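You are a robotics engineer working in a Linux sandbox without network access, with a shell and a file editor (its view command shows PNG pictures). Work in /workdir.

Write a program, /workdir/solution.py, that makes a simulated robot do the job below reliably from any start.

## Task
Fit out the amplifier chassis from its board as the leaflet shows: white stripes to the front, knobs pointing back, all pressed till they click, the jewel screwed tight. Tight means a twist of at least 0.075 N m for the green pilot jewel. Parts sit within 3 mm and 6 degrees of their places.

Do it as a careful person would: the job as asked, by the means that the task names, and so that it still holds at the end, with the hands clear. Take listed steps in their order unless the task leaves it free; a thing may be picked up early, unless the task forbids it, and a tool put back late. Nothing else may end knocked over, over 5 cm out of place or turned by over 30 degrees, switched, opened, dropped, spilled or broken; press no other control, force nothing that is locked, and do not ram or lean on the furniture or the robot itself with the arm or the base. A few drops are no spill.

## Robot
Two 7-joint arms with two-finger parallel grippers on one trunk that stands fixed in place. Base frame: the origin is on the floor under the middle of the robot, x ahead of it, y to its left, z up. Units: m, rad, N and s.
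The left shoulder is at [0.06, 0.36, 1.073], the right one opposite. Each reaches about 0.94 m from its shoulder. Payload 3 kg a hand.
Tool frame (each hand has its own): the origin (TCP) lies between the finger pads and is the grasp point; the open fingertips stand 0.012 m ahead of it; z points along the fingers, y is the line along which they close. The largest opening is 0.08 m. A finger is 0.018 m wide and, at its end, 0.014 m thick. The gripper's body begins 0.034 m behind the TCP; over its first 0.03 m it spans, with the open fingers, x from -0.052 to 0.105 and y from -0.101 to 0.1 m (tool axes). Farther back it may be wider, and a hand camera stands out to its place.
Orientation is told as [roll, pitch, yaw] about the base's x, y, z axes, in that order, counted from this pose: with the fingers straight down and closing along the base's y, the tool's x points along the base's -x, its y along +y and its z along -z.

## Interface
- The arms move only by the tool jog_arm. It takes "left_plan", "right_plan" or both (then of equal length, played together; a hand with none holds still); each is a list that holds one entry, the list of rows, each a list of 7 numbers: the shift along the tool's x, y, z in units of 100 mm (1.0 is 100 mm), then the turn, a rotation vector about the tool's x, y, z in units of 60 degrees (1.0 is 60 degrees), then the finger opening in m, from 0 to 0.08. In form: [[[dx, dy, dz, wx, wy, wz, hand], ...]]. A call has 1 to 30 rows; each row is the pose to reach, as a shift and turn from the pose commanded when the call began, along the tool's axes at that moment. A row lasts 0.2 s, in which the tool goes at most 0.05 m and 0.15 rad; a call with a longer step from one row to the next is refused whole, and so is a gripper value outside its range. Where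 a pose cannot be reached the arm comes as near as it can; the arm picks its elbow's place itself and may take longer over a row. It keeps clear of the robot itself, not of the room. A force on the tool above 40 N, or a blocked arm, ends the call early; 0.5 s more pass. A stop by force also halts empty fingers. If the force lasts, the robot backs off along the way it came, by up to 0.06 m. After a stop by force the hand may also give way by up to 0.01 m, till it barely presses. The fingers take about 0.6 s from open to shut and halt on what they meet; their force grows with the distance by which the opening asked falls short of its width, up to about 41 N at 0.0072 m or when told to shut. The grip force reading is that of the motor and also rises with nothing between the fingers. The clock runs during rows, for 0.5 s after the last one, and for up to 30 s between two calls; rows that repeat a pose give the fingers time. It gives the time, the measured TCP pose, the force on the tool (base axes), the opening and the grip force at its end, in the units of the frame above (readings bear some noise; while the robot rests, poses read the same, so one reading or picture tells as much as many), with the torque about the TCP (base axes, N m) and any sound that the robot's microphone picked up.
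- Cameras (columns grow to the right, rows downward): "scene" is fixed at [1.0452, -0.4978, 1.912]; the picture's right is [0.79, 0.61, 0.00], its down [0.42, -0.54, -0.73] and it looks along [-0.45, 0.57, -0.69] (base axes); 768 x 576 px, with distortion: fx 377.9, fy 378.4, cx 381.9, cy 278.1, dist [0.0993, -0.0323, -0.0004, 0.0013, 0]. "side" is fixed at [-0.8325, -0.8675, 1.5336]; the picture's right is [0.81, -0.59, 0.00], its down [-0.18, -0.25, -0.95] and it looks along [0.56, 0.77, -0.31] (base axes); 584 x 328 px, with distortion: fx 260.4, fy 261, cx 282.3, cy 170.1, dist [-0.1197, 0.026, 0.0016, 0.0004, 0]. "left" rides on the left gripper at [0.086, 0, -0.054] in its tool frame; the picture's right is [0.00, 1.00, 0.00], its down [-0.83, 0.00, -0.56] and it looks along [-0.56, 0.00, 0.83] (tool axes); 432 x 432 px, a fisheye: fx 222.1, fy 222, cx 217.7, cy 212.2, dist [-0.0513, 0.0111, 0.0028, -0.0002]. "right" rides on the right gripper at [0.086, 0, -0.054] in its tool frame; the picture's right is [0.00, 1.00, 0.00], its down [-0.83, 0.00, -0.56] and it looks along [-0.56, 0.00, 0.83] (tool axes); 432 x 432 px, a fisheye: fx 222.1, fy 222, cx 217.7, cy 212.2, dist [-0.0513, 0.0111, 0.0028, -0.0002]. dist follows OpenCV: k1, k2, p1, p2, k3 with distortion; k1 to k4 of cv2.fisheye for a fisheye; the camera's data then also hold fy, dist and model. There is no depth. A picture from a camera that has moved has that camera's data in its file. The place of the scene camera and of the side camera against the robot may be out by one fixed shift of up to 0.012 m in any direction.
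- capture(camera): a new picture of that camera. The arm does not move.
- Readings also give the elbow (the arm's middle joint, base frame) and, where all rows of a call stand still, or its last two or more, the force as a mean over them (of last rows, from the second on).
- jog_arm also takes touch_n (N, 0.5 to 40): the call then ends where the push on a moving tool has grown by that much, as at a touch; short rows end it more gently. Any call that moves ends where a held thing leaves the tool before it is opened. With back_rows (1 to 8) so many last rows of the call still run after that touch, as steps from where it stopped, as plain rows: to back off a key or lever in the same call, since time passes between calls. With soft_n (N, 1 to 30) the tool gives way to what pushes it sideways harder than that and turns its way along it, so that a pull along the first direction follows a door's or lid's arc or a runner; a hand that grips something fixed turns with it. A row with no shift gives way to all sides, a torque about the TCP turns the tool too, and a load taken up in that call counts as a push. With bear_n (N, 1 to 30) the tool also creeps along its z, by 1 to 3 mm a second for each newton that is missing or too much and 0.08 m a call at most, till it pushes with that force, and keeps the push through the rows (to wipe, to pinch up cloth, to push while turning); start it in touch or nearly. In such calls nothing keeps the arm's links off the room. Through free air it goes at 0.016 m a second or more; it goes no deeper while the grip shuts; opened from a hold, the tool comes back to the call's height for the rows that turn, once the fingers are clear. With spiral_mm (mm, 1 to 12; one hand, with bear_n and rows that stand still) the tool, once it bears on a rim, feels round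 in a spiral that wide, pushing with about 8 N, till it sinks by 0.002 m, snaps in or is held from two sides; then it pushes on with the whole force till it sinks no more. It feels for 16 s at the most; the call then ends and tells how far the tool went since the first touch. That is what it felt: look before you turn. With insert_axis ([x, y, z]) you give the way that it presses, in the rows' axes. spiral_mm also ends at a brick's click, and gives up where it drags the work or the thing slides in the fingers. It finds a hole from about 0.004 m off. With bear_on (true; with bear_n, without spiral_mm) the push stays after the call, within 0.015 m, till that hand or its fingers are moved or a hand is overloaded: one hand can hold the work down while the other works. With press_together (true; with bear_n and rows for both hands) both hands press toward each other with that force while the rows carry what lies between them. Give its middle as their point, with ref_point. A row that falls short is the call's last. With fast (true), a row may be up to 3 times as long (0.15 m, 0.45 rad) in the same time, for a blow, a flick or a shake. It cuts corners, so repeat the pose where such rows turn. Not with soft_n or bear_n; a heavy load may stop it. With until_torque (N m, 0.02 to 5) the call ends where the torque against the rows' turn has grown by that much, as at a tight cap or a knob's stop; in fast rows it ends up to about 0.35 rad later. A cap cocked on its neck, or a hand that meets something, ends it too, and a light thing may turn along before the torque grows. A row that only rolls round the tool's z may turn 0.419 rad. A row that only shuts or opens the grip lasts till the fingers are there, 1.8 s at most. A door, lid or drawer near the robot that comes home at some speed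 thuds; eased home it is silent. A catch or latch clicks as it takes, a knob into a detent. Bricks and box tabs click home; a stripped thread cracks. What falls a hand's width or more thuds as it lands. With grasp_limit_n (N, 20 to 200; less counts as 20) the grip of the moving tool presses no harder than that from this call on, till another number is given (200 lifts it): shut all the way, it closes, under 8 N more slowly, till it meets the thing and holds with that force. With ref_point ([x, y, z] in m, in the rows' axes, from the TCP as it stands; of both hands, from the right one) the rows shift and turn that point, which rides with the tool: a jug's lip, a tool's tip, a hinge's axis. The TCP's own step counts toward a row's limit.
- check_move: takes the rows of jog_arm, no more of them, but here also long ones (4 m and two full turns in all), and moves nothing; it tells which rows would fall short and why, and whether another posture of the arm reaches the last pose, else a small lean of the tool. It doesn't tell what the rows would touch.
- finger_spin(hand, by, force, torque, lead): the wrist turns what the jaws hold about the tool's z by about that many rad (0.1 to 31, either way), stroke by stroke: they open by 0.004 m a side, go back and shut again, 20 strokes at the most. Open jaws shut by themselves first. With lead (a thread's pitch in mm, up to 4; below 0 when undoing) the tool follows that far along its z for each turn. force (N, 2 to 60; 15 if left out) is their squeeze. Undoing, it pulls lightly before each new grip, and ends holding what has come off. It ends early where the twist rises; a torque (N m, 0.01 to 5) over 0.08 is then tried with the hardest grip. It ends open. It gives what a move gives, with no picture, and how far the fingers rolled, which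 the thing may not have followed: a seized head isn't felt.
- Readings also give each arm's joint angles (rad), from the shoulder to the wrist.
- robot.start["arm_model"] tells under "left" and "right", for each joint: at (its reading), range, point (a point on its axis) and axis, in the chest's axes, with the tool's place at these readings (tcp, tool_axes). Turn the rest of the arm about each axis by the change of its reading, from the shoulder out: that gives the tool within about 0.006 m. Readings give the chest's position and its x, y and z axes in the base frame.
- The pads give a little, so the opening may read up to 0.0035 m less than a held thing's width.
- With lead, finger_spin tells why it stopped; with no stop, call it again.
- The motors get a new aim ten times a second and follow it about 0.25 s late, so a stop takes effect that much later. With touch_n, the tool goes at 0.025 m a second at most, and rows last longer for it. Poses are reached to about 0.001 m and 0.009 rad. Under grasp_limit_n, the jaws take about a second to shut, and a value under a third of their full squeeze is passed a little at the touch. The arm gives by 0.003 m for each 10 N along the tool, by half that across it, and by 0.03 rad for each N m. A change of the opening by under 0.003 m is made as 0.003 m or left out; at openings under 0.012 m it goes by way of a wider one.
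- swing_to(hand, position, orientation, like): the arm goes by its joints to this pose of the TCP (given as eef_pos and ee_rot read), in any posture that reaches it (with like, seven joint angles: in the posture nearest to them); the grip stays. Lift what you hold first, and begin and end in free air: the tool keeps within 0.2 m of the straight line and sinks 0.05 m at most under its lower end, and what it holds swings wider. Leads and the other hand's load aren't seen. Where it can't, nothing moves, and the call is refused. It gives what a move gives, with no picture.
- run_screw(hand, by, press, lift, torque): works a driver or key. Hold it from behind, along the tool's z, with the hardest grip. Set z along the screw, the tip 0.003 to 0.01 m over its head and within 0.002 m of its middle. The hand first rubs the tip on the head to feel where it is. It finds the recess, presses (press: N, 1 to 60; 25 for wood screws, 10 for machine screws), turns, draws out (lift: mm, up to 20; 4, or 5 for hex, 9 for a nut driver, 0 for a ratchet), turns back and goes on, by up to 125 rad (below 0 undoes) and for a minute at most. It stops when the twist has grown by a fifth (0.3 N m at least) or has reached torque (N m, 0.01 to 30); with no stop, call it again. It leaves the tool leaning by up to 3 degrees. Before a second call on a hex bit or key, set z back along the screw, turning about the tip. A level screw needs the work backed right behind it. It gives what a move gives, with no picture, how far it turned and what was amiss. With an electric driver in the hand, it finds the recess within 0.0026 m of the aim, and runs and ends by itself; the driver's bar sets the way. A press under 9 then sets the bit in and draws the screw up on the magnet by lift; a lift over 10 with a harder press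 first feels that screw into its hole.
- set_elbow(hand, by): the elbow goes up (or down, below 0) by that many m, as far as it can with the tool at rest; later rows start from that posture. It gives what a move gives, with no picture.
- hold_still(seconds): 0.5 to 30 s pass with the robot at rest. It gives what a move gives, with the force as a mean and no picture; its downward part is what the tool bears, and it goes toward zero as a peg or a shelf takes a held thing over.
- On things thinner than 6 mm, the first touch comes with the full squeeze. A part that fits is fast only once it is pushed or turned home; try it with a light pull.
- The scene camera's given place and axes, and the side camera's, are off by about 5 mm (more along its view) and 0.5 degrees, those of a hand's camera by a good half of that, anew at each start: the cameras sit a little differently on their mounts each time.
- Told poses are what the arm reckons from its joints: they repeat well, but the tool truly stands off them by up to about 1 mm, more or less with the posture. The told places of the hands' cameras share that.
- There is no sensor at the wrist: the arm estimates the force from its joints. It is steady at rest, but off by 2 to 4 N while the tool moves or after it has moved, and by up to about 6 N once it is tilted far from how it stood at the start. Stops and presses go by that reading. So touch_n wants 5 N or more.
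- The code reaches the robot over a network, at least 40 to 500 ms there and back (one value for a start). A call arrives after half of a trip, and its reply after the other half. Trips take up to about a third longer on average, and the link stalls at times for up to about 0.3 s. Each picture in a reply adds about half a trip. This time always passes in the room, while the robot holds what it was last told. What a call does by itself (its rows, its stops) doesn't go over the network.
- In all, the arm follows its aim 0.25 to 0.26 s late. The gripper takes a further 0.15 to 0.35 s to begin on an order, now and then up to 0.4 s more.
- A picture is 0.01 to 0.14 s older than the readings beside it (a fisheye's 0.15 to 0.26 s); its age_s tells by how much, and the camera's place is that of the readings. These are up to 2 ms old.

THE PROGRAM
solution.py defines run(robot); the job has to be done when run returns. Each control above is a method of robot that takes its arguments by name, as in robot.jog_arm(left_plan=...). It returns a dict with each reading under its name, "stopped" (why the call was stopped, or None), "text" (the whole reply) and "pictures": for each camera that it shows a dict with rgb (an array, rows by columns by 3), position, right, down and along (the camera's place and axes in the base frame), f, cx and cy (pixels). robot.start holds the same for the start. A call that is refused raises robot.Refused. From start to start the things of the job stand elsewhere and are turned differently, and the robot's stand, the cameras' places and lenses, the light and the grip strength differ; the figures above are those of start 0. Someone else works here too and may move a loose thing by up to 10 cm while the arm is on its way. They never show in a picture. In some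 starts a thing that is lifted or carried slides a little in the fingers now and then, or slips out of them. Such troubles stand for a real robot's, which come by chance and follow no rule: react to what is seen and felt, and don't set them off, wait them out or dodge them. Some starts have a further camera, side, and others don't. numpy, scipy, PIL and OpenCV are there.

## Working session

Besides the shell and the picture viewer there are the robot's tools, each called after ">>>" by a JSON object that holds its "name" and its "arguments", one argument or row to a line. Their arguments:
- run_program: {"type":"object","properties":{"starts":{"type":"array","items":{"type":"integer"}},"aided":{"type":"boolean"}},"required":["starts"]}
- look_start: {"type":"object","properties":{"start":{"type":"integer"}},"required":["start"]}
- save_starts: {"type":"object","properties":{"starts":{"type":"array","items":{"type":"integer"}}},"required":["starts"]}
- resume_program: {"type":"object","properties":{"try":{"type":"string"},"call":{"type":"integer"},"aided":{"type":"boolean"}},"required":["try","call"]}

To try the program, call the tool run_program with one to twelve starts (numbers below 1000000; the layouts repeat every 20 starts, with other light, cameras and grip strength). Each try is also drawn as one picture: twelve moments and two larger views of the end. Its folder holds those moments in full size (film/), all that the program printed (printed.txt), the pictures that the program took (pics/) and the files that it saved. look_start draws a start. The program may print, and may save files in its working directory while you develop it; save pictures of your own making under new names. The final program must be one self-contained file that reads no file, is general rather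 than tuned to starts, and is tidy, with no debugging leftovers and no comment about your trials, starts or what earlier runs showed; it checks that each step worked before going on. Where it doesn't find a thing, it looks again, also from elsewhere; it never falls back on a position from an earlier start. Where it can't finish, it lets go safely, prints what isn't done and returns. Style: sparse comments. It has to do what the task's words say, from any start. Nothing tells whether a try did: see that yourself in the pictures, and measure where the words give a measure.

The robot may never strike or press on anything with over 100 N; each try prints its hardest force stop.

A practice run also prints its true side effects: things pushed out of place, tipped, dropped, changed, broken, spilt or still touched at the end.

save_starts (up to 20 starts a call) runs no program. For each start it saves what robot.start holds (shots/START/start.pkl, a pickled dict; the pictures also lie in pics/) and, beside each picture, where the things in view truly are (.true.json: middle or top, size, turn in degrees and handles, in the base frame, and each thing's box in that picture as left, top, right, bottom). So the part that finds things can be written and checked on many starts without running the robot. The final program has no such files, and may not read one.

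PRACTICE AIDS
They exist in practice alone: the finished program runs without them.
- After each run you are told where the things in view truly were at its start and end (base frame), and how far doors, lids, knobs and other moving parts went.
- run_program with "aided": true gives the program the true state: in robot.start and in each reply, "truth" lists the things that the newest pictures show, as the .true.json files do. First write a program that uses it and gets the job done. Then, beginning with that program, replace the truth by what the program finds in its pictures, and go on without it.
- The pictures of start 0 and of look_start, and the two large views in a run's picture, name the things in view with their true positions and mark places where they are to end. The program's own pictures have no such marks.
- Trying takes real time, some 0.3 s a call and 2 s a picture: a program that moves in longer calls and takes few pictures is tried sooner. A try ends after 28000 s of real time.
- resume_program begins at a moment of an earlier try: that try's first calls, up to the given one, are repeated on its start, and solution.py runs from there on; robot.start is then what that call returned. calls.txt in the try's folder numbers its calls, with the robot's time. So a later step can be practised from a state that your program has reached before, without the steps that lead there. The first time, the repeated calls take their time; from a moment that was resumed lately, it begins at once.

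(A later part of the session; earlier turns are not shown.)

```bash
cd /workdir/dev; cat -n p6_job.py | sed -n 281,530p
```

```text
   281	                raise Setback(f'the {part.kind.name} did not come to stand')
   282	        part.put(self.scene.chassis.world(seat) + (arm.measured() - home)[:3] * [1, 1, 0])
   283	        part.readings, part.known = [mark], not lean
   284	        self.release(arm, part.kind)
   285	
   286	    def put_back(self, arm):
   287	        load, source, arm.source = arm.load, arm.source, None
   288	        self.set_down(arm, load.part.seat, source[3])
   289	
   290	    def press_in(self, arm, seat, yaw):
   291	        kind = arm.load.part.kind
   292	        home = self.bring(arm, seat, yaw, kind.travel + 0.006 + (0.045 if kind is SHIELD else 0))
   293	
   294	        def gap():
   295	            return arm.measured()[2] - home[2]
   296	
   297	        arm.clicked = False
   298	        arm.lower(shifted(home, -0.003 * UP))
   299	        first = gap()
   300	        if kind.travel - 0.003 < first < kind.travel + 0.004:
   301	            arm.shift(-0.02 * UP, step=0.0015, rest=0, touch_n=14)
   302	        if not arm.clicked and gap() > kind.travel - 0.0035 and (gap() > first - 0.0015 or gap() > kind.travel - 0.001):
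   303	            arm.feel_round(30 if first < kind.travel + 0.004 else 8, 4)
   304	        if not arm.clicked and gap() > kind.travel - 0.0025 + 0.0015 * (kind is not SHIELD):
   305	            raise Setback(f'the {kind.name} did not enter its place')
   306	        for force in (30, 40):
   307	            if not arm.clicked:
   308	                arm.shift(-0.04 * UP, step=0.0015, rest=0, touch_n=force)
   309	        self.release(arm, kind)
   310	        if not arm.clicked:
   311	            self.press_on_top(arm, kind, self.scene.chassis.world(seat), yaw)
   312	
   313	    def press_on_top(self, arm, kind, seat, yaw):
   314	        arm.jaws(0.0)
   315	        tilt = arm.pose[4]
   316	        top = backed(pose_at(seat + kind.height * UP, yaw, tilt), 0.012)
   317	        arm.move(shifted(top, (kind.travel + 0.008) * UP))
   318	        arm.move(shifted(top, -0.035 * UP), step=0.002, rest=0, touch_n=40)
   319	        home = arm.measured()[2] < top[2] + 0.002 + 0.009 * abs(tilt)
   320	        arm.shift(0.03 * UP)
   321	        if not (arm.clicked or home):
   322	            raise Trouble(f'the {kind.name} does not click home')
   323	
   324	    def screw_on(self, arm, seat, yaw):
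   325	        home = self.bring(arm, seat, yaw, JEWEL.travel + 0.006)
   326	        arm.lower(shifted(home, -0.003 * UP))
   327	        if arm.measured()[2] > home[2] + 0.001:
   328	            arm.feel_round(8, 3)
   329	        if arm.measured()[2] > home[2] + 0.003:
   330	            raise Setback('the jewel did not go onto its thread')
   331	        start = (arm.measured()[:3] + self.scene.chassis.world(seat) + JEWEL.grip * UP) / 2
   332	        arm.load = None
   333	        arm.jaws(JEWEL.opening)
   334	
   335	        def stroke(turns, angle, force, torque):
   336	            # The hand's body clears the transformer only within a quarter turn from here.
   337	            arm.move(pose_at(start - min(turns, THREAD_TURNS) * THREAD_PITCH * UP, self.scene.chassis.yaw + rad(52)))
   338	            return arm.spin(angle, force, torque)
   339	
   340	        for turns in np.arange(0, THREAD_TURNS + 1.5, 0.25):
   341	            if stroke(turns, np.pi / 2, 15, 0.1) and turns >= THREAD_TURNS - 1:
   342	                break
   343	        tight = any([stroke(turns, 0.5, 25, 0.13) for _ in range(2)]) or stroke(turns, 0.5, 25, 0.09)
   344	        self.release(arm, JEWEL)
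   345	        if not tight:
   346	            raise Trouble('the jewel does not come tight')
   347	
   348	    # ---- parts that have fallen
   349	
   350	    def near_rest(self, arm, part):
   351	        relief = self.scene.relief(part)
   352	        return any(ease([arm], relief, part.kind, rest).any() for rest in self.scene.rests(part))
   353	
   354	    def pick_fallen(self, part):
   355	        kind, relief = part.kind, self.scene.relief(part)
   356	        options = [(arm, *fallen_grips(arm, part, self.near_rest(arm, part))) for arm in self.arms]
   357	        best = []
   358	        for arm, poses, worth in options:
   359	            room = np.minimum(*(relief.room(backed(poses, by), kind.opening) for by in (0, 0.025)))
   360	            best += [(worth[k] + min(room[k], 0.009), arm, poses[k]) for k in np.flatnonzero(room)]
   361	        if not best:
   362	            return self.make_room(part, np.vstack([poses for _, poses, _ in options]))
   363	        _, arm, pose = max(best, key=lambda option: option[0])
   364	        arm.opening = kind.opening
   365	        self.travel(arm, backed(pose, 0.05))
   366	        self.take(arm, part, pose, 0.035 * tool_axes(pose)[:, 2])
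   367	
   368	    def make_room(self, fallen, poses):
   369	        """Moves the standing part aside that is most in the way of those grips."""
   370	        scene = self.scene
   371	        standing = [part for part in scene.parts if part.known and part.upright and not part.fitted]
   372	        poses = poses[scene.relief(fallen, *standing).room(poses, fallen.kind.opening) > 0]
   373	
   374	        def clashes(part, seat):
   375	            there = [(seat if other is part else other.seat, other.kind) for other in standing]
   376	            points = placed(poses, hand(fallen.kind.opening)[::3])
   377	            return sum((within(points, at, kind.radius + 0.004) & (points[..., 2] < at[2] + kind.height + 0.004)).sum(1)
   378	                       for at, kind in there).min()
   379	
   380	        moves = [(clashes(part, rest), part, rest) for part in standing if len(poses) and apart(part.seat, fallen.middle) < 0.16
   381	                 for rest in scene.rests(part)]
   382	        for count, part, rest in sorted(moves, key=lambda move: move[0]):
   383	            relief = scene.relief(part)
   384	            table = grips(*(ease(self.arms, relief, part.kind, seat) for seat in (part.seat, rest)))
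   385	            table = table * (np.abs(wrap(part.mark()[0] + np.arange(72) * NOTCH)) < 1.2)[:, None] if part.kind.keyed else table
   386	            if table.any() and count < clashes(None, None):
   387	                side, tilt, swing, yaw = np.unravel_index(table.argmax(), table.shape)
   388	                return self.carry(part, Leg(self.arms[side], TILTS[tilt], YAWS[yaw], YAWS[SUMS[swing, yaw]],
   389	                                            part.mark()[0] + swing * NOTCH, rest))
   390	        raise Trouble(f'there is no room to take the fallen {fallen.kind.name}')
   391	
   392	    def hand_over(self, giver):
   393	        """The other hand takes the part from above or, while this hand is in the way of that, by its foot."""
   394	        taker, part = self.other(giver), giver.load.part
   395	        kind, aside = part.kind, np.array([0, -0.17 * giver.sign, 0.03])
   396	        meeting = self.scene.chassis.at((-0.105, -0.05 * giver.sign), 0.135)
   397	        self.travel(giver, giver.load.pose_for(meeting, -giver.sign * np.pi / 2 * np.sign(giver.load.tilt)))
   398	        pose = second_grip(giver, [kind.grip], rad([15, 25])) if self.near_rest(taker, part) else None
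   399	        if pose is None:
   400	            pose = second_grip(giver, np.arange(kind.grip - 0.027, 0.001, -0.002), [np.pi / 2])
   401	        if pose is None:
   402	            raise Trouble(f'the {kind.name} cannot be handed over')
   403	        before = backed(pose, 0.06)
   404	        taker.opening = kind.opening + 0.008
   405	        self.go(taker, shifted(before, aside))
   406	        if not (taker.move(before) and taker.move(pose, step=0.005, touch_n=8)):
   407	            taker.move(before, shifted(before, aside))
   408	            raise Setback('the hands could not meet')
   409	        taker.settle()
   410	        taker.jaws(0.0)
   411	        if taker.holds(kind):
   412	            taker.load, giver.load = Load.held_at(pose, part, *giver.load.at(giver.pose)), None
   413	            taker.source = None
   414	        free = taker if giver.load else giver
   415	        free.jaws(kind.opening + 0.008)
   416	        free.move(backed(free.pose, 0.05), backed(free.pose, 0.05) + [0, 0.15 * free.sign, 0.03, 0, 0, 0])
   417	        if giver.load:
   418	            raise Setback('the second hand missed the part')
   419	
   420	    def stow(self, arm):
   421	        """Stands the part on a rest. A squat one may be let go leaning, and tips over from there."""
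   422	        load, scene = arm.load, self.scene
   423	        leans = {load.tilt - np.clip(load.tilt, rad(low), rad(30)) for low in (-50, -40, -30)} if load.part.kind.squat else [0.0]
   424	        options = list(product(scene.rests(load.part), YAWS[np.abs(YAWS) < rad(121)], leans))
   425	        poses = np.array([load.pose_for(*option) for option in options]).reshape(-1, 6)
   426	        room = scene.relief().room(poses, load.part.kind.opening) * arm.reaches(poses)
   427	        if not room.any():
   428	            raise Trouble(f'there is no room to put the {load.part.kind.name} down')
   429	        worth = room + [0.03 - 0.001 * abs(yaw) - 0.02 * abs(lean) - 0.01 * apart(rest, arm.pose[:3]) for rest, yaw, lean in options]
   430	        rest, yaw, lean = options[np.where(room > 0, worth, -1).argmax()]
   431	        self.set_down(arm, rest, yaw, lean=lean)
   432	
   433	    # ---- the order of things
   434	
   435	    def plan(self, part, seat):
   436	        """The part's next leg. A stripe that does not show is to the back; a knob without a pointer is upside down."""
   437	        scene = self.scene
   438	        if part.kind.keyed and part.mark()[1] < CLEAR:
   439	            scene.read_mark(part, self.look_round(scene.chassis.local(part.seat) - [0.02, 0, 0], yaws=(45, 0, -45)))
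   440	        hidden = part.kind.keyed and part.mark()[1] < LEGIBLE
   441	        if hidden and part.kind is KNOB:
   442	            return part.put(part.seat + KNOB.height * UP, -UP)
   443	        return next_leg(self.arms, scene, part, scene.chassis.world(seat), np.pi if hidden else part.mark()[0], not hidden)
   444	
   445	    def carry(self, part, leg):
   446	        self.set_down(leg.arm, leg.rest, self.pick(part, leg), (leg.turn, min(part.mark()[1], CLEAR) / 2))
   447	
   448	    def fit(self, part, leg, seat):
   449	        (self.screw_on if part.kind is JEWEL else self.press_in)(leg.arm, seat, self.pick(part, leg))
   450	        part.put(self.scene.chassis.world(seat) - (part.kind is JEWEL) * THREAD_TURNS * THREAD_PITCH * UP)
   451	        part.fitted = True
   452	        self.confirm(leg.arm, part)
   453	        return True
   454	
   455	    def advance(self, kind, seat):
   456	        """Moves a part of that kind one leg on; True once it is in its place."""
   457	        self.seek(kind)
   458	        parts, relays = self.scene.loose(kind), []
   459	        for part in parts:
   460	            leg = part.upright and self.plan(part, seat)
   461	            if leg and leg.rest is None:
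   462	                return self.fit(part, leg, seat)
   463	            relays += [(part, leg)] * bool(leg)
   464	        fallen = [part for part in parts if not part.upright]
   465	        if not (relays or fallen):
   466	            raise Trouble(f'there is no way to move the {kind.name}' if parts else f'no {kind.name} was found')
   467	        return self.carry(*relays[0]) if relays else self.pick_fallen(fallen[0])
   468	
   469	    def confirm(self, arm, part):
   470	        def shows(views):
   471	            score, seat, _ = refine(part.kind, views, part.seat, UP, 0.001 * np.eye(3)[:2], rounds=4, count=60, colour_weight=1)
   472	            return score > GONE and apart(seat, part.seat) < 0.004
   473	
   474	        if not (shows([arm.look()]) or shows(self.look_round(self.scene.chassis.local(part.seat)))):
   475	            raise Trouble(f'the {part.kind.name} does not show in its place')
   476	
   477	    def empty_hands(self):
   478	        while arm := next((arm for arm in self.arms if arm.load), None):
   479	            if arm.source is not None:
   480	                self.put_back(arm)
   481	            elif arm.load.part.kind.squat or abs(arm.load.tilt) < rad(45):
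   482	                self.stow(arm)
   483	            else:
   484	                self.hand_over(arm)
   485	
   486	    def let_go(self):
   487	        """Lays whatever is still held on the front of the deck."""
   488	        for arm in self.arms:
   489	            if arm.load:
   490	                above = pose_at(self.scene.chassis.at((PILOT[0] + 0.012, 0.03), 0.11), -arm.sign * np.pi / 2)
   491	                self.travel(arm, above)
   492	                arm.lower(shifted(above, -0.1 * UP))
   493	                self.release(arm, arm.load.part.kind)
   494	
   495	    def persist(self, action, *arguments):
   496	        """Repeats the action until it gives something."""
   497	        for _ in range(12):
   498	            try:
   499	                self.empty_hands()
   500	                if action(*arguments):
   501	                    return
   502	            except Setback as setback:
   503	                print(f'{setback}; trying again')
   504	        raise Trouble('too many tries failed')
   505	
   506	    def stand_clear(self):
   507	        for arm in self.arms:
   508	            self.park(arm)
   509	        return True
   510	
   511	    def run(self):
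   512	        left = list(STEPS)
   513	        try:
   514	            self.persist(self.survey)
   515	            while left:
   516	                kind, place, height = left[0]
   517	                self.persist(self.advance, kind, np.array([*place, height]))
   518	                print(f'fitted the {left.pop(0)[0].name}')
   519	        except Trouble as trouble:
   520	            print(f'{trouble}; not done:', ', '.join(kind.name for kind, _, _ in left))
   521	        if self.scene:
   522	            with suppress(Trouble):
   523	                self.let_go()
   524	            with suppress(Trouble):
   525	                self.persist(self.stand_clear)
   526	
   527	
   528	def run(robot):
   529	    Job(robot).run()
```

```bash
cd /workdir/dev; cat spy.py drops.py upto.py h.py mock.py; cat mkexp.sh; cat lg 2>/dev/null || which lg; ls /workdir/runs
```

```text
# ======== dev wrapper
import pickle, time, traceback, functools
np.set_printoptions(precision=1, suppress=True, linewidth=200)
NAMES = {JEWEL: 'green pilot jewel', KNOB: 'oxblood pointer knob', POWER: 'tall power valve', RECTIFIER: 'brown-based rectifier valve',
         CAN: 'blue filter can', PREAMP: 'small preamp valve', SHIELD: 'valve shield'}
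LOG = open('log.txt', 'w'); _print = print
class S: loud = 0; t = 0; n = 0; truth = []; job = None; depth = 0; tag = ''; lifts = 0; keep = True; seed = 0; drop = None; chance = staticmethod(lambda kind: None)
def out(*a, loud=False):
    line = f'{S.t:6.1f} ' + '  ' * S.depth + ' '.join(map(str, a)); _print(line, file=LOG, flush=True)
    if loud and S.loud < 5: S.loud += 1; _print(' '.join(line.split())[:120])
def print(*a): out('>>', *a, loud=str(a[0]).startswith('FAILED') or 'not done' in str(a[0]))
def P(p): return f"{np.array(p[:3])*1000}{np.degrees(p[3:]).round().astype(int) if len(p) > 3 else ''}"
def true_of(kind, near):
    ts = [t for t in S.truth if t['name'] == NAMES[kind]]
    return min(ts, key=lambda t: np.linalg.norm(np.array(t['centre']) - near), default=None)
def versus(kind, seat, axis, turn=None):
    mid = seat + axis * (kind.height - kind.pins) / 2; t = true_of(kind, mid)
    if not t: return '(no truth)'
    return f"err {(mid - t['centre']) * 1000} truth yaw {t.get('yaw', 0) + 90:.0f} tilt {t.get('tilt')}" + ('' if turn is None else f' est {np.degrees(turn[0]):.1f} w {turn[1]:.2f}')
def inject(robot, k):
    side, left, opening = S.drop; rows = k.get(side + '_plan', [None])[0]
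    if rows is None or rows[0][6] > 0 or 'touch_n' in k or 'bear_n' in k:
        if rows is not None and S.tag != 'take': S.drop = None
        return robot.jog_arm(**k)
    rows = np.array(rows); path = np.cumsum(np.linalg.norm(np.diff(rows[:, :3], axis=0, prepend=0), axis=1)) / 10
    if path[-1] < left: S.drop = side, left - path[-1], opening; return robot.jog_arm(**k)
    i = int(np.argmax(path >= left)); rows = rows[np.minimum(np.arange(min(i + 2, 30)), min(i + 1, len(rows) - 1))]; rows[i:, 6] = opening; S.drop = None
    r = robot.jog_arm(**{side + '_plan': [rows.tolist()]}); out('DROP at', P(r[side + '_eef_pos']), r.get('heard'))
    r = robot.jog_arm(**{side + '_plan': [[[0.0] * 7]]}); r['stopped'] = 'the held thing left the tool'; return r
class Spy:
    def __init__(s, robot): s.r = robot; s.start = robot.start; s.Refused = robot.Refused; s.last = robot.start
    def __getattr__(s, name):
        def call(**k):
            r = inject(s.r, k) if name == 'jog_arm' and S.drop else getattr(s.r, name)(**k)
            if name == 'capture':
                S.n += 1; S.truth = r.get('truth', [])
                if S.keep: pickle.dump({**s.last, **r, 'tag': S.tag}, open(f'v{S.n:03d}.pkl', 'wb'))
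                return r
            S.t = r.get('time', S.t); s.last = r
            extra = [l[:75] for l in r['text'].split('\n') if not l.startswith(('time', 'left_', 'right_', 'chest', 'left joints', 'right joints', 'stops so far'))]
            opts = {a: b for a, b in k.items() if not a.endswith('plan') and a not in ('insert_axis', 'hand', 'lead')}
            side = k.get('hand') or ('left' if 'left_plan' in k else 'right')
            if extra or 'bear_n' in opts:
                bad = any(w in r['text'] for w in ('limit', 'blocked', 'out of reach', 'short', 'thud', 'crack'))
                out('.', side[0], opts, P(r[side + '_eef_pos']), r[side + '_wrist_force'], r[side + '_width'], *extra, '!!' * bad)
            return r
        return call
def wrapped(cls, name, before=None, after=None):
    f = getattr(cls, name)
    @functools.wraps(f)
    def g(*a, **k):
        if before: out(name, before(*a, **k))
        S.depth += 1; old, S.tag = S.tag, name; t0 = time.process_time()
        try: r = f(*a, **k)
        finally: S.depth -= 1; S.tag = old
        if after:
            text = after(r, *a, **k)
            if text: out(f'{name} #{S.n} ({time.process_time() - t0:.0f}s)', text)
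        return r
    setattr(cls, name, g)
def chassis_err(scene):
    t = [t for t in S.truth if t['name'] == 'amplifier chassis']
    return f"chassis {P(scene.chassis.origin)} {np.degrees(scene.chassis.yaw):.2f}" + (f" truth {np.array(t[0]['centre']) * 1000 + [1.5, 0, -11]} {t[0]['yaw'] + 90}" if t else '')
def dump(scene, name):
    pickle.dump((scene.chassis.origin, scene.chassis.yaw, scene.leaflet and (scene.leaflet.origin, scene.leaflet.yaw), scene.cups, scene.marks[7:],
                 [(p.kind.name, p.seat, p.axis, p.known, p.fitted, p.readings) for p in scene.parts], [(a.camera.mount, a.camera.grey) for a in S.job.arms]), open(name, 'wb'))
_put = Part.put
def put(self, seat, axis=UP):
    _put(self, seat, axis)
    if S.tag == 'search': out('found', self.kind.name, P(seat), axis.round(2).tolist() if axis[2] < 1 else '', versus(self.kind, seat, axis))
Part.put = put
wrapped(Job, 'find_chassis', after=lambda r, j: chassis_err(j.scene) + f' leaflet {j.scene.leaflet and P(j.scene.leaflet.origin)}')
wrapped(Job, 'calibrate', after=lambda r, j, *a: chassis_err(j.scene))
wrapped(Job, 'place_leaflet', after=lambda r, j, v: f'{j.scene.leaflet and P([*j.scene.leaflet.origin, j.scene.leaflet.yaw])}')
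wrapped(Job, 'look_round', after=lambda r, j, *a, **k: ' '.join(P(v.eye) for v in r))
wrapped(Scene, 'search', before=lambda s, *a, **k: dump(s, f's{S.n:03d}.pk') or [p.kind.name for p in s.parts if not p.known], after=lambda r, s, *a, **k: f'missing {[p.kind.name for p in s.parts if not p.known]}')
wrapped(Scene, 'check', after=lambda r, s, v: s.strayed() and f'strayed {[(p.kind.name, versus(p.kind, p.seat, p.axis)) for p in s.strayed()]}')
wrapped(Job, 'plan', after=lambda l, j, p, s: f'{p.kind.name} {P(p.seat)} ' + (f"{l.arm.side} take/put/tilt/turn {np.degrees([l.take, l.put, l.tilt, l.turn]).round()} rest {None if l.rest is None else P(l.rest)}" if l else 'NONE') + f' mark {np.degrees(p.mark()[0]):.0f} {p.mark()[1]:.2f}')
wrapped(Job, 'take', before=lambda j, a, p, pose, lead: f'{p.kind.name} #{S.n} {P(pose)} ' + versus(p.kind, p.seat, p.axis, p.mark() if p.kind.keyed else None))
wrapped(Job, 'inspect', after=lambda r, j, a, *x, **k: f'tilt {np.degrees(a.load.tilt):.1f} grip {a.load.grip * 1000:.1f} ' + versus(a.load.part.kind, *a.load.at(a.measured())))
wrapped(Job, 'bring', after=lambda r, j, *a: f'home {P(r)} ' + chassis_err(j.scene))
wrapped(Job, 'confirm', after=lambda r, j, a, p: p.kind.name + ' ' + versus(p.kind, p.seat, UP) + ('' if a.clicked or p.kind is JEWEL else ' !! NO CLICK'))
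wrapped(Job, 'pick_fallen', before=lambda j, p: dump(j.scene, f'u{S.n:03d}.pk') or f'!! {p.kind.name} {P(p.seat)} {p.axis.round(2).tolist()}')
for n in ('press_on_top', 'put_back'): wrapped(Job, n, before=lambda *a: '!!')
def held(j):
    a = next(a for a in j.arms if a.load); a.look(); return f'{a.side} tilt {np.degrees(a.load.tilt):.0f} grip {a.load.grip * 1000:.1f} off {a.load.offset * 1000:.1f} ' + versus(a.load.part.kind, *a.load.at(a.measured()))
wrapped(Job, 'hand_over', before=lambda j, g: held(j), after=lambda r, j, g: held(j))
for n in ('set_down', 'stow', 'make_room'): wrapped(Job, n, before=lambda *a, **k: '')
_take = Job.take
def take(job, arm, part, pose, lead):
    _take(job, arm, part, pose, lead); S.lifts += 1; length = S.chance(part.kind)
    S.drop = length and (arm.side, length, 2 * part.kind.radius + 0.006)
Job.take = take
def loose_truth(job):
    return [(t['name'].split()[-2][:5] + t['name'].split()[-1][:3], [round(1000 * c) for c in t['centre']], t['tilt'], round(t['yaw'])) for t in S.truth if t['name'] in NAMES.values() and t['tilt'] > 4]
wrapped(Job, 'seek', after=lambda r, j, k: loose_truth(j) and f'FALLEN {loose_truth(j)}')
def restored(job, blob):
    o, y, leaf, cups, marks, parts, cams = pickle.loads(blob); s = job.scene = Scene(Frame(o, y)); s.leaflet = leaf and Frame(*leaf); s.cups = cups; s.marks = socket_marks() + marks
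    s.parts = [Part({k.name: k for k in NAMES}[n], *rest) for n, *rest in parts]
    for a, c in zip(job.arms, cams): a.camera = Camera(*c)
def guarded(job, body):
    S.job = job; S.seed = int(job.arms[0].reply['pictures']['left']['cx'] * 1000) if 'left' in job.arms[0].reply.get('pictures', {}) else 0
    try: body()
    except Exception as e: out(repr(e) if isinstance(e, Trouble) else traceback.format_exc()[-700:]); _print(traceback.format_exc()[-200:])
    if job.scene: dump(job.scene, 'end.pk')
def run(robot):
    job = Job(Spy(robot)); guarded(job, job.run)


CHANCE, MOST = 0.3, 4
def run(robot):
    job = Job(Spy(robot))
    def body():
        rng = np.random.default_rng(S.seed); left = [MOST]
        def chance(kind):
            if left[0] and any(a.load and a.source is not None for a in job.arms) and rng.random() < CHANCE:
                left[0] -= 1; return rng.uniform(0.06, 0.14)
        S.chance = chance
        job.persist(job.survey)
        for kind, place, height in STEPS:
            try: job.persist(job.advance, kind, np.array([*place, height])); print('fitted', kind.name)
            except Trouble as t:
                print('FAILED', t); job.stops = 0; job.let_go()
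        job.persist(job.stand_clear)
    guarded(job, body)


UPTO = 1
_fr = Arm.feel_round
def fr(arm, *a):
    def show(tag):
        arm.look(); k = arm.load.part.kind
        out(tag, f'#{S.n}', versus(k, *arm.load.at(arm.measured())))
    show('before spiral'); _fr(arm, *a); show('after spiral')
Arm.feel_round = fr
def run(robot):
    job = Job(Spy(robot))
    def body():
        job.persist(job.survey)
        for kind, place, height in STEPS[:UPTO]:
            job.persist(job.advance, kind, np.array([*place, height])); print('fitted', kind.name)
    guarded(job, body)
import pickle,glob,os,sys,time
src=''.join(open(f'/workdir/dev/{n}.py').read() for n in ('p1_model','p3_camera','p4_parts','p2_arm','p5_scene','p6_job'))
open('/tmp/sol.py','w').write(src); sys.path.insert(0,'/tmp'); import sol as _m; globals().update({k:v for k,v in _m.__dict__.items() if not k.startswith('__')})
from PIL import Image
np.set_printoptions(precision=2,suppress=True,linewidth=160)
RUNS=[d for d in sorted(glob.glob('/workdir/runs/01[23]_start*')) if os.path.exists(d+'/s_right5.pkl')]
class Stub:
    def __init__(s,r): s.start=r
    def capture(s,camera): return s.start
def mk(r,side,cam):
    a=Arm(Stub(r),side); a.camera=cam; v=a.look(); v.pose,v.r,v.side=a.measured(),r,side; v.p=v.pose[:3]; v.R=tool_axes(v.pose)
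    return v
def ld(f,cams):
    r=pickle.load(open(f,'rb')); side=list(r['pictures'])[0]
    return mk(r,side,cams[side])
def zero(): return {'left':Camera(),'right':Camera()}
def calib(d):
    o,y,m=pickle.load(open(d+'/calib.pk','rb')); cams={s:Camera(m[s]) for s in m}; ch=Frame(o,y)
    sv=[ld(f'{d}/s_{s}{k}.pkl',cams) for s in m for k in range(6)]
    balance([v for v in sv if v.p[2]<1.1],ch)
    return ch,cams,sv
def tile(ims,cols,out='/tmp/m.png'):
    ims=[np.clip(i,0,255).astype(np.uint8) for i in ims]; ims=[np.dstack([i]*3) if i.ndim==2 else i for i in ims]
    h=max(i.shape[0] for i in ims); w=max(i.shape[1] for i in ims); M=np.zeros((h*((len(ims)+cols-1)//cols),w*cols,3),np.uint8)
    for k,i in enumerate(ims): M[(k//cols)*h:(k//cols)*h+i.shape[0],(k%cols)*w:(k%cols)*w+i.shape[1]]=i
    Image.fromarray(M).save(out)
NAMES = {JEWEL: 'green pilot jewel', KNOB: 'oxblood pointer knob', POWER: 'tall power valve', RECTIFIER: 'brown-based rectifier valve', CAN: 'blue filter can', PREAMP: 'small preamp valve', SHIELD: 'valve shield'}
KINDS={n:k for k,n in NAMES.items()}; BYNAME={k.name:k for k in NAMES}
def true_parts(r):
    return [(KINDS[t['name']],np.array([*t['centre'][:2],t['foot_top_z'][1]-KINDS[t['name']].height]),wrap(rad(t['yaw']+90)),t['tilt']) for t in r['truth'] if t['name'] in KINDS]
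def restore(f):
    o,y,leaf,cups,marks,parts,cams=pickle.load(open(f,'rb')); s=Scene(Frame(o,y)); s.leaflet=leaf and Frame(*leaf); s.cups=cups; s.marks=socket_marks()+marks
    s.parts=[Part(BYNAME[n],*rest) for n,*rest in parts]
    return s,{'left':Camera(*cams[0]),'right':Camera(*cams[1])}
def arms0():
    r=pickle.load(open('/workdir/shots/0/start.pkl','rb')); return [Arm(Stub(r),s) for s in ('left','right')]
def overlay(k,v,seat,axis,size=110,zoom=3):
    fl,ri,_=skin(k); to=v.eye-seat; up=to@axis; fr=unit(to-up*axis); out=to@fr; sd=np.cross(axis,fr)
    P=[]
    for r,h,sg,n0,n1,_ in fl.T:
        c=(r-n1*(up-h)/n0)/out
        if abs(c)<1: P.append(seat+h*axis+r*(c*fr+sg*np.sqrt(1-c*c)*sd))
    for r,h,a,b0,b1,n0,n1 in ri.T:
        if max(b0*(out*np.cos(a)-r)+b1*(up-h),n0*(out*np.cos(a)-r)+n1*(up-h))>0: P.append(seat+h*axis+r*(np.cos(a)*fr+np.sin(a)*sd))
    uv=v.project(np.array(P)); c=uv.mean(0); size=max(size,1.15*np.ptp(uv,axis=0).max()); z=330/size
    M=np.array([[-z,0,165+z*c[0]],[0,-z,165+z*c[1]]]); im=cv2.warpAffine(np.clip(v.rgb*1.3,0,255).astype(np.uint8),M,(330,330),flags=cv2.INTER_CUBIC)
    for p in uv: cv2.circle(im,tuple((M@[*p,1]).round().astype(int)),1,(255,0,0),-1)
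    return im
"""kinematic stand-in with stubbed perception, to catch plain errors before a real run"""
import pickle,numpy as np,sys,os,time
os.makedirs('/tmp/mock',exist_ok=True); os.chdir('/tmp/mock'); sys.path.insert(0,'/workdir')
import solution as m
from solution import *
R=Rotation; D=FINGERS_DOWN
CH=Frame(np.array([0.765,0.05,0.943]),0.0)
KIT=[(JEWEL,.68,-.225,0),(KNOB,.68,.29,40),(KNOB,.68,.365,-25),(RECTIFIER,.75,.29,-30),(CAN,.75,.365,25),(POWER,.825,.29,15),(POWER,.825,.365,-20)]+[(k,x,y,0) for k,x in((PREAMP,.825),(SHIELD,.75)) for y in(-.172,-.227,-.282)]
class T:
    def __init__(s,k,x,y,t): s.kind=k; s.p=np.array([x,y,0.895+k.cup]); s.R=yawed(rad(t)); s.by=None; s.fit=False
    turn=property(lambda s:np.arctan2(s.R[1,0],s.R[0,0]))
W=[T(*k) for k in KIT]
def near(kind,seat): return min((t for t in W if t.kind is kind),key=lambda t:np.linalg.norm(t.p-seat))
m.spot_chassis=lambda v:(0.8,CH); m.spot_leaflet=lambda v,c:(0.9,Frame(np.array([0.737,0.646,0.88]),0.0))
m.sightings=lambda *a:[1,2,3]; m.adjust=lambda c,*a:(CH,[0.2]); m.balance=lambda *a:0; m.printed_marks=lambda *a:[]; m.drift=lambda *a:None
def refine(kind,views,seat,axis,*a,**k):
    t=near(kind,seat); return (1.0,t.p.copy(),t.R[:,2].copy()) if np.linalg.norm(t.p-seat)<0.01 else (0.1,seat,axis)
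m.refine=refine; m.in_hand=lambda kind,view,pose,axis,grip,*a:(0.8,near(kind,pose[:3]-grip*axis).p.copy(),near(kind,pose[:3]-grip*axis).R[:,2].copy())
m.read_turn=lambda kind,v,seat,axis:(near(kind,seat).turn,0.1*(abs(near(kind,seat).turn)<1.7 or kind is KNOB))
def search(s,views,centre,half,fallen=True):
    for t in W:
        if inside(CH.local(t.p),centre,half) and not any(p.known and p.kind is t.kind and np.linalg.norm(p.seat-t.p)<0.01 for p in s.parts):
            for p in [p for p in s.parts if p.kind is t.kind and not p.known][:1]: p.put(t.p.copy(),t.R[:,2].copy()); s.read_mark(p,views)
Scene.search=search
class Robot:
    class Refused(Exception): pass
    def __init__(s,drop=None):
        s.start=pickle.load(open('/workdir/shots/0/start.pkl','rb')); s.r=dict(s.start); s.rows=0; s.spun=0; s.lifts=0; s.drop=drop
    def jog_arm(s,**k):
        r=dict(s.r); r.update(stopped=None,text='',heard=None); side='left' if 'left_plan' in k else 'right'
        rows=np.array(k[side+'_plan'][0]); assert 1<=len(rows)<=30; s.rows+=len(rows); prev=np.zeros(7)
        p0=np.array(r[side+'_eef_pos']); A0=R.from_euler('xyz',r[side+'_ee_rot']).as_matrix()@D
        for row in rows:
            assert np.linalg.norm(row[:3]-prev[:3])<=0.5,row
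            assert (R.from_rotvec(prev[3:6]*np.pi/3).inv()*R.from_rotvec(row[3:6]*np.pi/3)).magnitude()<=0.15; prev=row
            p=p0+A0@row[:3]/10; A=A0@R.from_rotvec(row[3:6]*np.pi/3).as_matrix(); w=row[6]; low=0
            for t in W:
                if w>0 and t.by and t.by[0]==side: t.by=None
                q=t.R.T@(p-t.p)
                if w==0 and r[side+'_width']>2*t.kind.radius and np.hypot(*q[:2])<0.008 and -0.003<q[2]<t.kind.height+0.003 and not (t.fit and t.kind is PREAMP):
                    t.by=(side,A.T@(t.p-p),A.T@t.R); s.lifts+=1; r[side+'_width']=2*t.kind.radius; s.z0=p[2]
                if t.by and t.by[0]==side:
                    t.p,t.R=p+A@t.by[1],A@t.by[2]; w=2*t.kind.radius
                    floor=levels(CH.local(t.p))+0.943+t.kind.cup; place=[h for kk,xy,h in STEPS if kk is t.kind and apart(CH.at(xy),t.p)<0.003]
                    if place: floor=0.943+place[0]
                    low=max(floor-t.p[2],0)*('touch_n' in k and t.R[2,2]>0.9); t.p[2]+=low
                    if low and place and k['touch_n']>20: r['heard']='snap'; t.fit=True; print('   snap',t.kind.name,np.degrees(t.turn).round(1),t.R[2,2].round(4))
                    if s.drop and s.lifts==s.drop[0] and p[2]>s.z0+0.01:
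                        t.by=None; w=0; t.p=np.array(s.drop[1]); a=unit(np.array(s.drop[2],float)); t.R=R.align_vectors([a],[UP])[0].as_matrix(); s.drop=None; r['stopped']='left the tool'
            if w==0 and 'touch_n' in k: low=max(0.955-p[2],0)
            r[side+'_eef_pos']=list(p+low*UP); r[side+'_ee_rot']=list(R.from_matrix(A@D).as_euler('xyz')); r[side+'_width']=w
            if low: r['stopped']="on the row's line"
            if r['stopped']: break
        r['time']=s.rows*0.2; s.r=r; return r
    def capture(s,camera): return dict(pictures={camera:s.start['pictures'][camera]})
    def finger_spin(s,**k): s.spun+=k['by']; return {**s.r,'text':'rose' if s.spun>18.8 else '','stopped':None}
if __name__=='__main__':
    if hasattr(m,'S'): m.S.keep=False
    r=Robot(eval(sys.argv[1]) if len(sys.argv)>1 else None); m.run(r); print(r.rows,'rows',sum(t.fit for t in W),'clicked')
#!/bin/bash
# mkexp.sh STATE.pk body.py : resume experiment with an embedded scene
python3 - "$1" <<'P' > /tmp/blob.py
import sys,base64,zlib
print('\n\nimport base64, zlib\nBLOB = zlib.decompress(base64.b64decode(%r))' % base64.b64encode(zlib.compress(open(sys.argv[1],'rb').read())))
P
./build.sh spy.py /tmp/blob.py "$2"
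#!/bin/bash
# lg RUN [from] [to]
sed 's/stopped in row [0-9]* ([a-z]* hand): the force on the tool changed.*/T/; s/stopped in row [0-9]* ([a-z]* hand)//; s/  */ /g; s/^ //' /workdir/runs/$1/log.txt | grep -v -E 'look_round|place_leaflet' | awk -v a=${2:-0} -v b=${3:-99999} '$1+0>=a && $1+0<=b || $1+0==0' | cut -c1-${W:-190}
002_start0
003_start0
004_start0
005_start0
006_start0
007_start0
008_start0
009_start0
010_start0
011_start0
012_start1
012_start2
012_start3
012_start4
013_start10
013_start11
013_start12
013_start13
013_start14
013_start15
013_start16
013_start5
013_start6
013_start7
013_start8
013_start9
014_start12
015_start12
016_start12
017_start12
018_start12
018_start7
019_start12
020_start12
021_start12
022_start12
023_start12
024_start12
025_start12
026_start12
027_start20
027_start21
027_start22
027_start23
027_start24
027_start25
027_start26
027_start27
027_start28
027_start29
027_start30
027_start31
028_start32
029_start32
030_start32
031_start32
032_start12
033_start21
034_start21
```

```bash
cd /workdir/dev; W=230 ./lg 019_start12 | sed -n 1,110p
```

```text
3.0 find_chassis #2 (4s) chassis [764. 52. 940.] 0.00 truth [764.5 50. 943. ] 0.0 leaflet [734. 644. 877.]
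33.5 calibrate #8 (0s) chassis [765.2 49.9 941.5] -0.25 truth [764.5 50. 943. ] 0.0
40.1 . l {'touch_n': 6} [696.8 39.7 955.6] [0.4, 1.4, 1.5] 0.0 T
41.6 calibrate #8 (0s) chassis [765.2 49.9 943.6] -0.25 truth [764.5 50. 943. ] 0.0
53.8 search ['jewel', 'knob', 'knob', 'power valve', 'power valve', 'rectifier', 'filter can', 'preamp valve', 'preamp valve', 'preamp valve', 'shield', 'shield', 'shield']
53.8 found filter can [750.9 365.2 909.6] [0.0, 0.0, 1.0] err [0.9 0.2 0.6] truth yaw 25 tilt 0
53.8 found power valve [826.6 365. 909.6] [0.0, 0.0, 1.0] err [ 1.6 -0. 0.1] truth yaw -20 tilt 0
53.8 found power valve [826.6 289.3 909.6] [0.0, 0.0, 1.0] err [ 1.6 -0.7 0.1] truth yaw 15 tilt 0
53.8 found rectifier [751.3 289.6 909.6] [0.0, 0.0, 1.0] err [ 1.3 -0.4 0.1] truth yaw -30 tilt 0
53.8 found knob [681.7 289.5 895.6] [0.0, 0.0, 1.0] err [ 1.7 -0.5 0.6] truth yaw 40 tilt 0
53.8 found knob [681.7 364.4 895.6] [0.0, 0.0, 1.0] err [ 1.7 -0.6 0.6] truth yaw -25 tilt 0
53.8 search #11 (4s) missing ['jewel', 'preamp valve', 'preamp valve', 'preamp valve', 'shield', 'shield', 'shield']
74.4 search ['jewel', 'preamp valve', 'preamp valve', 'preamp valve', 'shield', 'shield', 'shield']
74.4 found shield [ 749.8 -171.8 895.6] [0.0, 0.0, 1.0] err [-0.2 0.2 0.6] truth yaw 0 tilt 0
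74.4 found shield [ 749.7 -281.5 895.6] [0.0, 0.0, 1.0] err [-0.3 0.5 0.6] truth yaw 0 tilt 0
74.4 found shield [ 749.8 -226.8 895.6] [0.0, 0.0, 1.0] err [-0.2 0.2 0.6] truth yaw 0 tilt 0
74.4 found jewel [ 679.9 -224.3 895.6] [0.0, 0.0, 1.0] err [-0.1 0.7 1.1] truth yaw 0 tilt 0
74.4 found preamp valve [ 825.3 -172.2 905.6] [0.0, 0.0, 1.0] err [ 0.3 -0.2 0.1] truth yaw 0 tilt 0
74.4 found preamp valve [ 824.9 -227.3 905.6] [0.0, 0.0, 1.0] err [-0.1 -0.3 0.1] truth yaw 0 tilt 0
74.4 found preamp valve [ 824.5 -282. 905.6] [0.0, 0.0, 1.0] err [-0.5 -0. 0.1] truth yaw 0 tilt 0
74.4 search #14 (2s) missing []
74.4 plan #14 (1s) jewel [ 679.9 -224.3 895.6] right take/put/tilt/turn [ 20. -40. 15. 300.] rest [697.2 45.2 943.6] mark 0 0.00
80.0 take jewel #15 [ 680.2 -224.4 910.6][20 15 0] err [0.2 0.6 1.1] truth yaw 0 tilt 0
86.4 set_down 
90.5 inspect #16 (0s) tilt 15.0 grip 15.0 err [ 0.2 -0.7 1.1] truth yaw -60 tilt 1
92.1 bring #16 (0s) home [696.6 45.6 958.6][-40 15 0] chassis [765.2 49.9 943.6] -0.25 truth [764.5 50. 943. ] 0.0
93.8 . r {'touch_n': 6} [697. 45.2 958.8] [-0.5, -0.1, 0.5] 0.0195 T
96.8 plan #16 (0s) jewel [697.6 44.7 943.6] left take/put/tilt/turn [-40. -25. 0. 15.] rest None mark 0 0.00
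108.3 take jewel #17 [697.7 45.1 958.6][-40 0 0] err [0.7 0.1 1.1] truth yaw -60 tilt 0
119.9 inspect #18 (0s) tilt -0.0 grip 15.0 err [ 0.9 -0.4 0.2] truth yaw -46 tilt 0
122.8 bring #18 (0s) home [697.4 160.4 964.6][-25 0 0] chassis [765.4 49.9 943.6] -0.24 truth [764.5 50. 943. ] 0.0
124.5 . l {'touch_n': 6} [697. 159.4 963.9] [0.5, 0.6, 0.8] 0.0191 T
137.6 . l {'by': 1.5707963267948966, 'force': 15, 'torque': 0.1} [697.1 159.3 964. ] [0.4, 1.0, 1.5] 0.0324 fingers rolled: 1.571 strokes: 2 
149.2 . l {'by': 1.5707963267948966, 'force': 15, 'torque': 0.1} [697.2 159.1 964. ] [-0.8, 0.0, 0.5] 0.0324 fingers rolled: 1.571 strokes: 2 
160.8 . l {'by': 1.5707963267948966, 'force': 15, 'torque': 0.1} [697.7 159.2 963.3] [-1.1, 0.8, 0.6] 0.0324 fingers rolled: 1.571 strokes: 2 
172.8 . l {'by': 1.5707963267948966, 'force': 15, 'torque': 0.1} [697.1 159.6 963.5] [-0.3, 1.0, 0.9] 0.0324 fingers rolled: 1.571 strokes: 2 
184.4 . l {'by': 1.5707963267948966, 'force': 15, 'torque': 0.1} [697.1 159.3 962.6] [0.6, 1.1, 1.4] 0.032 fingers rolled: 1.571 strokes: 2 
196.3 . l {'by': 1.5707963267948966, 'force': 15, 'torque': 0.1} [697.9 158.7 962.9] [0.4, 0.3, 1.3] 0.0324 fingers rolled: 1.571 strokes: 2 
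208.1 . l {'by': 1.5707963267948966, 'force': 15, 'torque': 0.1} [697.5 159.1 962.7] [0.5, 1.0, 1.8] 0.0324 fingers rolled: 1.571 strokes: 2 
220.0 . l {'by': 1.5707963267948966, 'force': 15, 'torque': 0.1} [697.6 159.2 961.7] [0.2, 1.9, 1.0] 0.032 fingers rolled: 1.571 strokes: 2 
231.6 . l {'by': 1.5707963267948966, 'force': 15, 'torque': 0.1} [697.5 159.2 962.8] [0.1, 1.4, 0.4] 0.0324 fingers rolled: 1.571 strokes: 2 
243.5 . l {'by': 1.5707963267948966, 'force': 15, 'torque': 0.1} [697.4 159.1 961.6] [1.1, 1.3, 1.0] 0.0324 fingers rolled: 1.571 strokes: 2 
255.4 . l {'by': 1.5707963267948966, 'force': 15, 'torque': 0.1} [697.7 159.1 961.8] [-0.1, 1.6, 0.6] 0.0324 fingers rolled: 1.571 strokes: 2 
273.5 . l {'by': 1.5707963267948966, 'force': 15, 'torque': 0.1} [696.6 159.8 961.2] [0.5, 0.4, 0.5] 0.032 fingers rolled: 1.1 strokes: 3 stopped: the twist at the wrist rose to the torque asked for 
290.3 . l {'by': 0.5, 'force': 25, 'torque': 0.13} [697.3 159.7 961.3] [-0.4, 1.2, 0.5] 0.032 fingers rolled: 0.035 strokes: 2 stopped: the twist at the wrist rose to the torque asked for 
304.9 . l {'by': 0.5, 'force': 25, 'torque': 0.13} [697.2 159.7 961.5] [0.5, 1.1, 1.5] 0.0324 fingers rolled: 0.035 strokes: 2 stopped: the twist at the wrist rose to the torque asked for 
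307.4 confirm #19 (0s) jewel err [0.9 0.2 0.1] truth yaw -46 tilt 0
307.4 >> fitted the jewel
307.4 plan #19 (0s) knob [681.8 289.5 895.6] left take/put/tilt/turn [-20. -60. 20. -0.] rest None mark 40 0.63
312.0 take knob #20 [680.4 290. 912.1][-20 20 0] err [0.4 0. 0.6] truth yaw 40 tilt 0 est 39.8 w 0.80
322.8 inspect #21 (0s) tilt 31.4 grip 18.4 err [ 0.4 -0.7 -1.6] truth yaw 0 tilt 0
325.8 bring #21 (0s) home [695.5 3. 964. ][-60 31 0] chassis [765.4 49.9 943.6] -0.24 truth [764.5 50. 943. ] 0.0
327.8 . l {'touch_n': 6} [695.2 2.8 969. ] [-0.4, 0.8, 2.3] 0.0207 T
332.6 . l {'touch_n': 30} [696.3 1.4 960. ] [-1.4, -0.5, 3.9] 0.0211 heard: snap T
336.8 confirm #22 (0s) knob err [0.2 0.2 0.6] truth yaw -3 tilt 0
336.8 >> fitted the knob
336.8 plan #22 (0s) knob [681.8 364.5 895.6] left take/put/tilt/turn [ 4. 30. 10. -0.] rest None mark -26 0.61
344.7 take knob #23 [681.1 364.8 912.1][ 4 10 0] err [ 1.1 -0.2 0.6] truth yaw -25 tilt 0 est -25.3 w 0.85
357.6 inspect #24 (0s) tilt 13.3 grip 19.2 err [ 4.5 2.2 -2.4] truth yaw 0 tilt 0
361.8 bring #24 (0s) home [692.2 -62.5 964.8][29 13 0] chassis [765.4 49.9 943.6] -0.24 truth [764.5 50. 943. ] 0.0
363.6 . l {'touch_n': 6} [692.2 -62.1 973.4] [0.9, 1.0, 0.5] 0.0207 T
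371.7 . l {'bear_n': 30, 'spiral_mm': 4} [696.7 -60.2 961.2] [-1.9, 1.8, 2.0] 0.0207 the left tool went since the first touch: [0.0048, 0.0018, -0.0126] heard: snap : it sank and bears again, or is held from two 
375.9 confirm #25 (0s) knob err [-0.1 0.2 0.6] truth yaw 0 tilt 0
375.9 >> fitted the knob
375.9 plan #25 (0s) power valve [826.7 289.3 909.6] left take/put/tilt/turn [-52. -65. 15. -0.] rest None mark 13 0.71
382.0 take power valve #26 [826.5 289.3 979.6][-52 15 0] err [ 1.5 -0.7 0.1] truth yaw 15 tilt 0 est 13.5 w 0.71
394.8 inspect #27 (0s) tilt 15.0 grip 72.6 err [ 0.8 -1.4 -2.8] truth yaw 1 tilt 0
396.5 bring #27 (0s) home [ 816.2 89.6 1030.2][-65 15 0] chassis [765.5 49.8 943.6] -0.24 truth [764.5 50. 943. ] 0.0
398.6 . l {'touch_n': 6} [ 816.2 89.5 1033.8] [1.2, -0.1, 0.9] 0.0293 T
403.6 . l {'touch_n': 30} [ 815.9 88.6 1027.1] [0.7, -0.4, 4.2] 0.0293 heard: snap T
408.0 confirm #28 (0s) power valve err [ 0.2 -0.4 0.1] truth yaw 2 tilt 0
408.0 >> fitted the power valve
408.0 plan #28 (0s) power valve [826.8 364.9 909.6] left take/put/tilt/turn [ 71. 85. 0. 355.] rest [826.8 289.2 909.6] mark -19 0.64
416.2 take power valve #29 [826.2 364.4 979.6][71 0 0] err [ 1.2 -0.6 0.1] truth yaw -20 tilt 0 est -18.8 w 0.64
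424.3 set_down 
428.0 inspect #30 (0s) tilt -0.0 grip 70.0 err [ 0.3 -1.7 0.5] truth yaw -7 tilt 1
432.0 bring #30 (0s) home [826.8 289.6 979.6][85 0 0] chassis [765.5 49.8 943.6] -0.24
434.7 . l {'touch_n': 6} [826.5 290.2 979.3] [0.5, 0.8, 1.7] 0.0316 T
445.9 plan #33 (1s) power valve [826.5 289.8 909.6] left take/put/tilt/turn [-66. -60. 25. -0.] rest None mark -6 0.91
448.8 take power valve #34 [826.4 290.8 979.6][-66 25 0] err [ 1.4 -0.2 0.1] truth yaw -7 tilt 0 est -6.3 w 0.91
462.8 inspect #35 (0s) tilt 25.0 grip 70.0 err [ 0.1 -1.1 0. ] truth yaw 0 tilt 1
465.8 bring #35 (0s) home [ 815.8 20.2 1027.6][-60 25 0] chassis [765.7 49.9 943.6] -0.23 truth [764.5 50. 943. ] 0.0
467.8 . l {'touch_n': 6} [ 815.4 20. 1033.7] [0.9, 1.3, 0.5] 0.0304 T
472.9 . l {'touch_n': 30} [ 816. 19.4 1027.5] [1.2, 1.7, 4.4] 0.0304 heard: snap T
478.6 confirm #36 (0s) power valve err [ 0.1 -0.3 0.1] truth yaw 1 tilt 1
478.6 >> fitted the power valve
478.6 plan #36 (0s) rectifier [751.7 289.7 909.6] left take/put/tilt/turn [-18. 10. 0. -0.] rest None mark -28 0.63
485.5 take rectifier #37 [751.3 289.7 959.6][-18 0 0] err [ 1.3 -0.3 0.1] truth yaw -30 tilt 0 est -29.9 w 1.38
499.4 inspect #38 (0s) tilt -0.0 grip 50.0 err [ 1.1 -0.1 0.4] truth yaw 0 tilt 1
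502.4 bring #38 (0s) home [ 748.2 125. 1007.6][11 0 0] chassis [765.6 49.8 943.6] -0.19 truth [764.5 50. 943. ] 0.0
504.3 . l {'touch_n': 6} [ 748.2 125. 1013.6] [1.5, 0.7, 0.0] 0.0285 T
509.0 . l {'touch_n': 30} [ 748.8 125.1 1007.6] [0.6, 0.8, 2.7] 0.0285 heard: snap T
513.3 confirm #39 (0s) rectifier err [ 0.8 -0.1 0.1] truth yaw 0 tilt 0
513.3 >> fitted the rectifier
513.3 plan #39 (0s) filter can [750.9 365.1 909.6] left take/put/tilt/turn [56. 30. 0. -0.] rest None mark 26 0.74
518.5 take filter can #40 [750.7 365.1 959.6][56 0 0] err [0.7 0.1 0.6] truth yaw 25 tilt 0 est 26.3 w 1.18
529.8 inspect #41 (0s) tilt -0.0 grip 50.0 err [ 1.4 -0.3 1.1] truth yaw -2 tilt 0
531.6 bring #41 (0s) home [ 747.7 195. 1007.6][30 0 0] chassis [765.4 50. 943.6] -0.18 truth [764.5 50. 943. ] 0.0
533.7 . l {'touch_n': 6} [ 748.1 194.9 1009.3] [0.1, 0.8, 1.7] 0.0343 T
537.2 . l {'touch_n': 30} [ 748.1 195.3 1008.1] [-0.3, 1.1, 0.9] 0.0343 heard: snap T
540.1 confirm #42 (0s) filter can err [0.8 0. 0.6] truth yaw -1 tilt 0
540.1 >> fitted the filter can
540.1 plan #42 (0s) preamp valve [ 825.7 -172. 905.6] right take/put/tilt/turn [ 50. 40. 5. 350.] rest None mark 0 0.00
549.7 take preamp valve #43 [ 825.4 -172.1 937.6][50 5 0] err [ 0.4 -0.1 0.1] truth yaw 0 tilt 0
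560.9 inspect #44 (0s) tilt 5.0 grip 32.0 err [-0.9 -0.6 0.9] truth yaw -10 tilt 0
562.6 bring #44 (0s) home [747.9 25.7 988.6][40 5 0] chassis [765.3 50.1 943.6] -0.18 truth [764.5 50. 943. ] 0.0
564.1 . r {'touch_n': 6} [747.5 25.6 997.1] [-0.5, -0.1, 0.7] 0.0203 T
566.9 . r {'touch_n': 14} [747.2 25.2 993.5] [-0.7, 0.3, 1.8] 0.0203 T
571.1 . r {'touch_n': 30} [747.4 25.2 989. ] [-3.9, -0.8, 3.3] 0.0203 heard: snap T
575.6 confirm #45 (0s) preamp valve err [0.2 0.1 0.1] truth yaw -11 tilt 0
```

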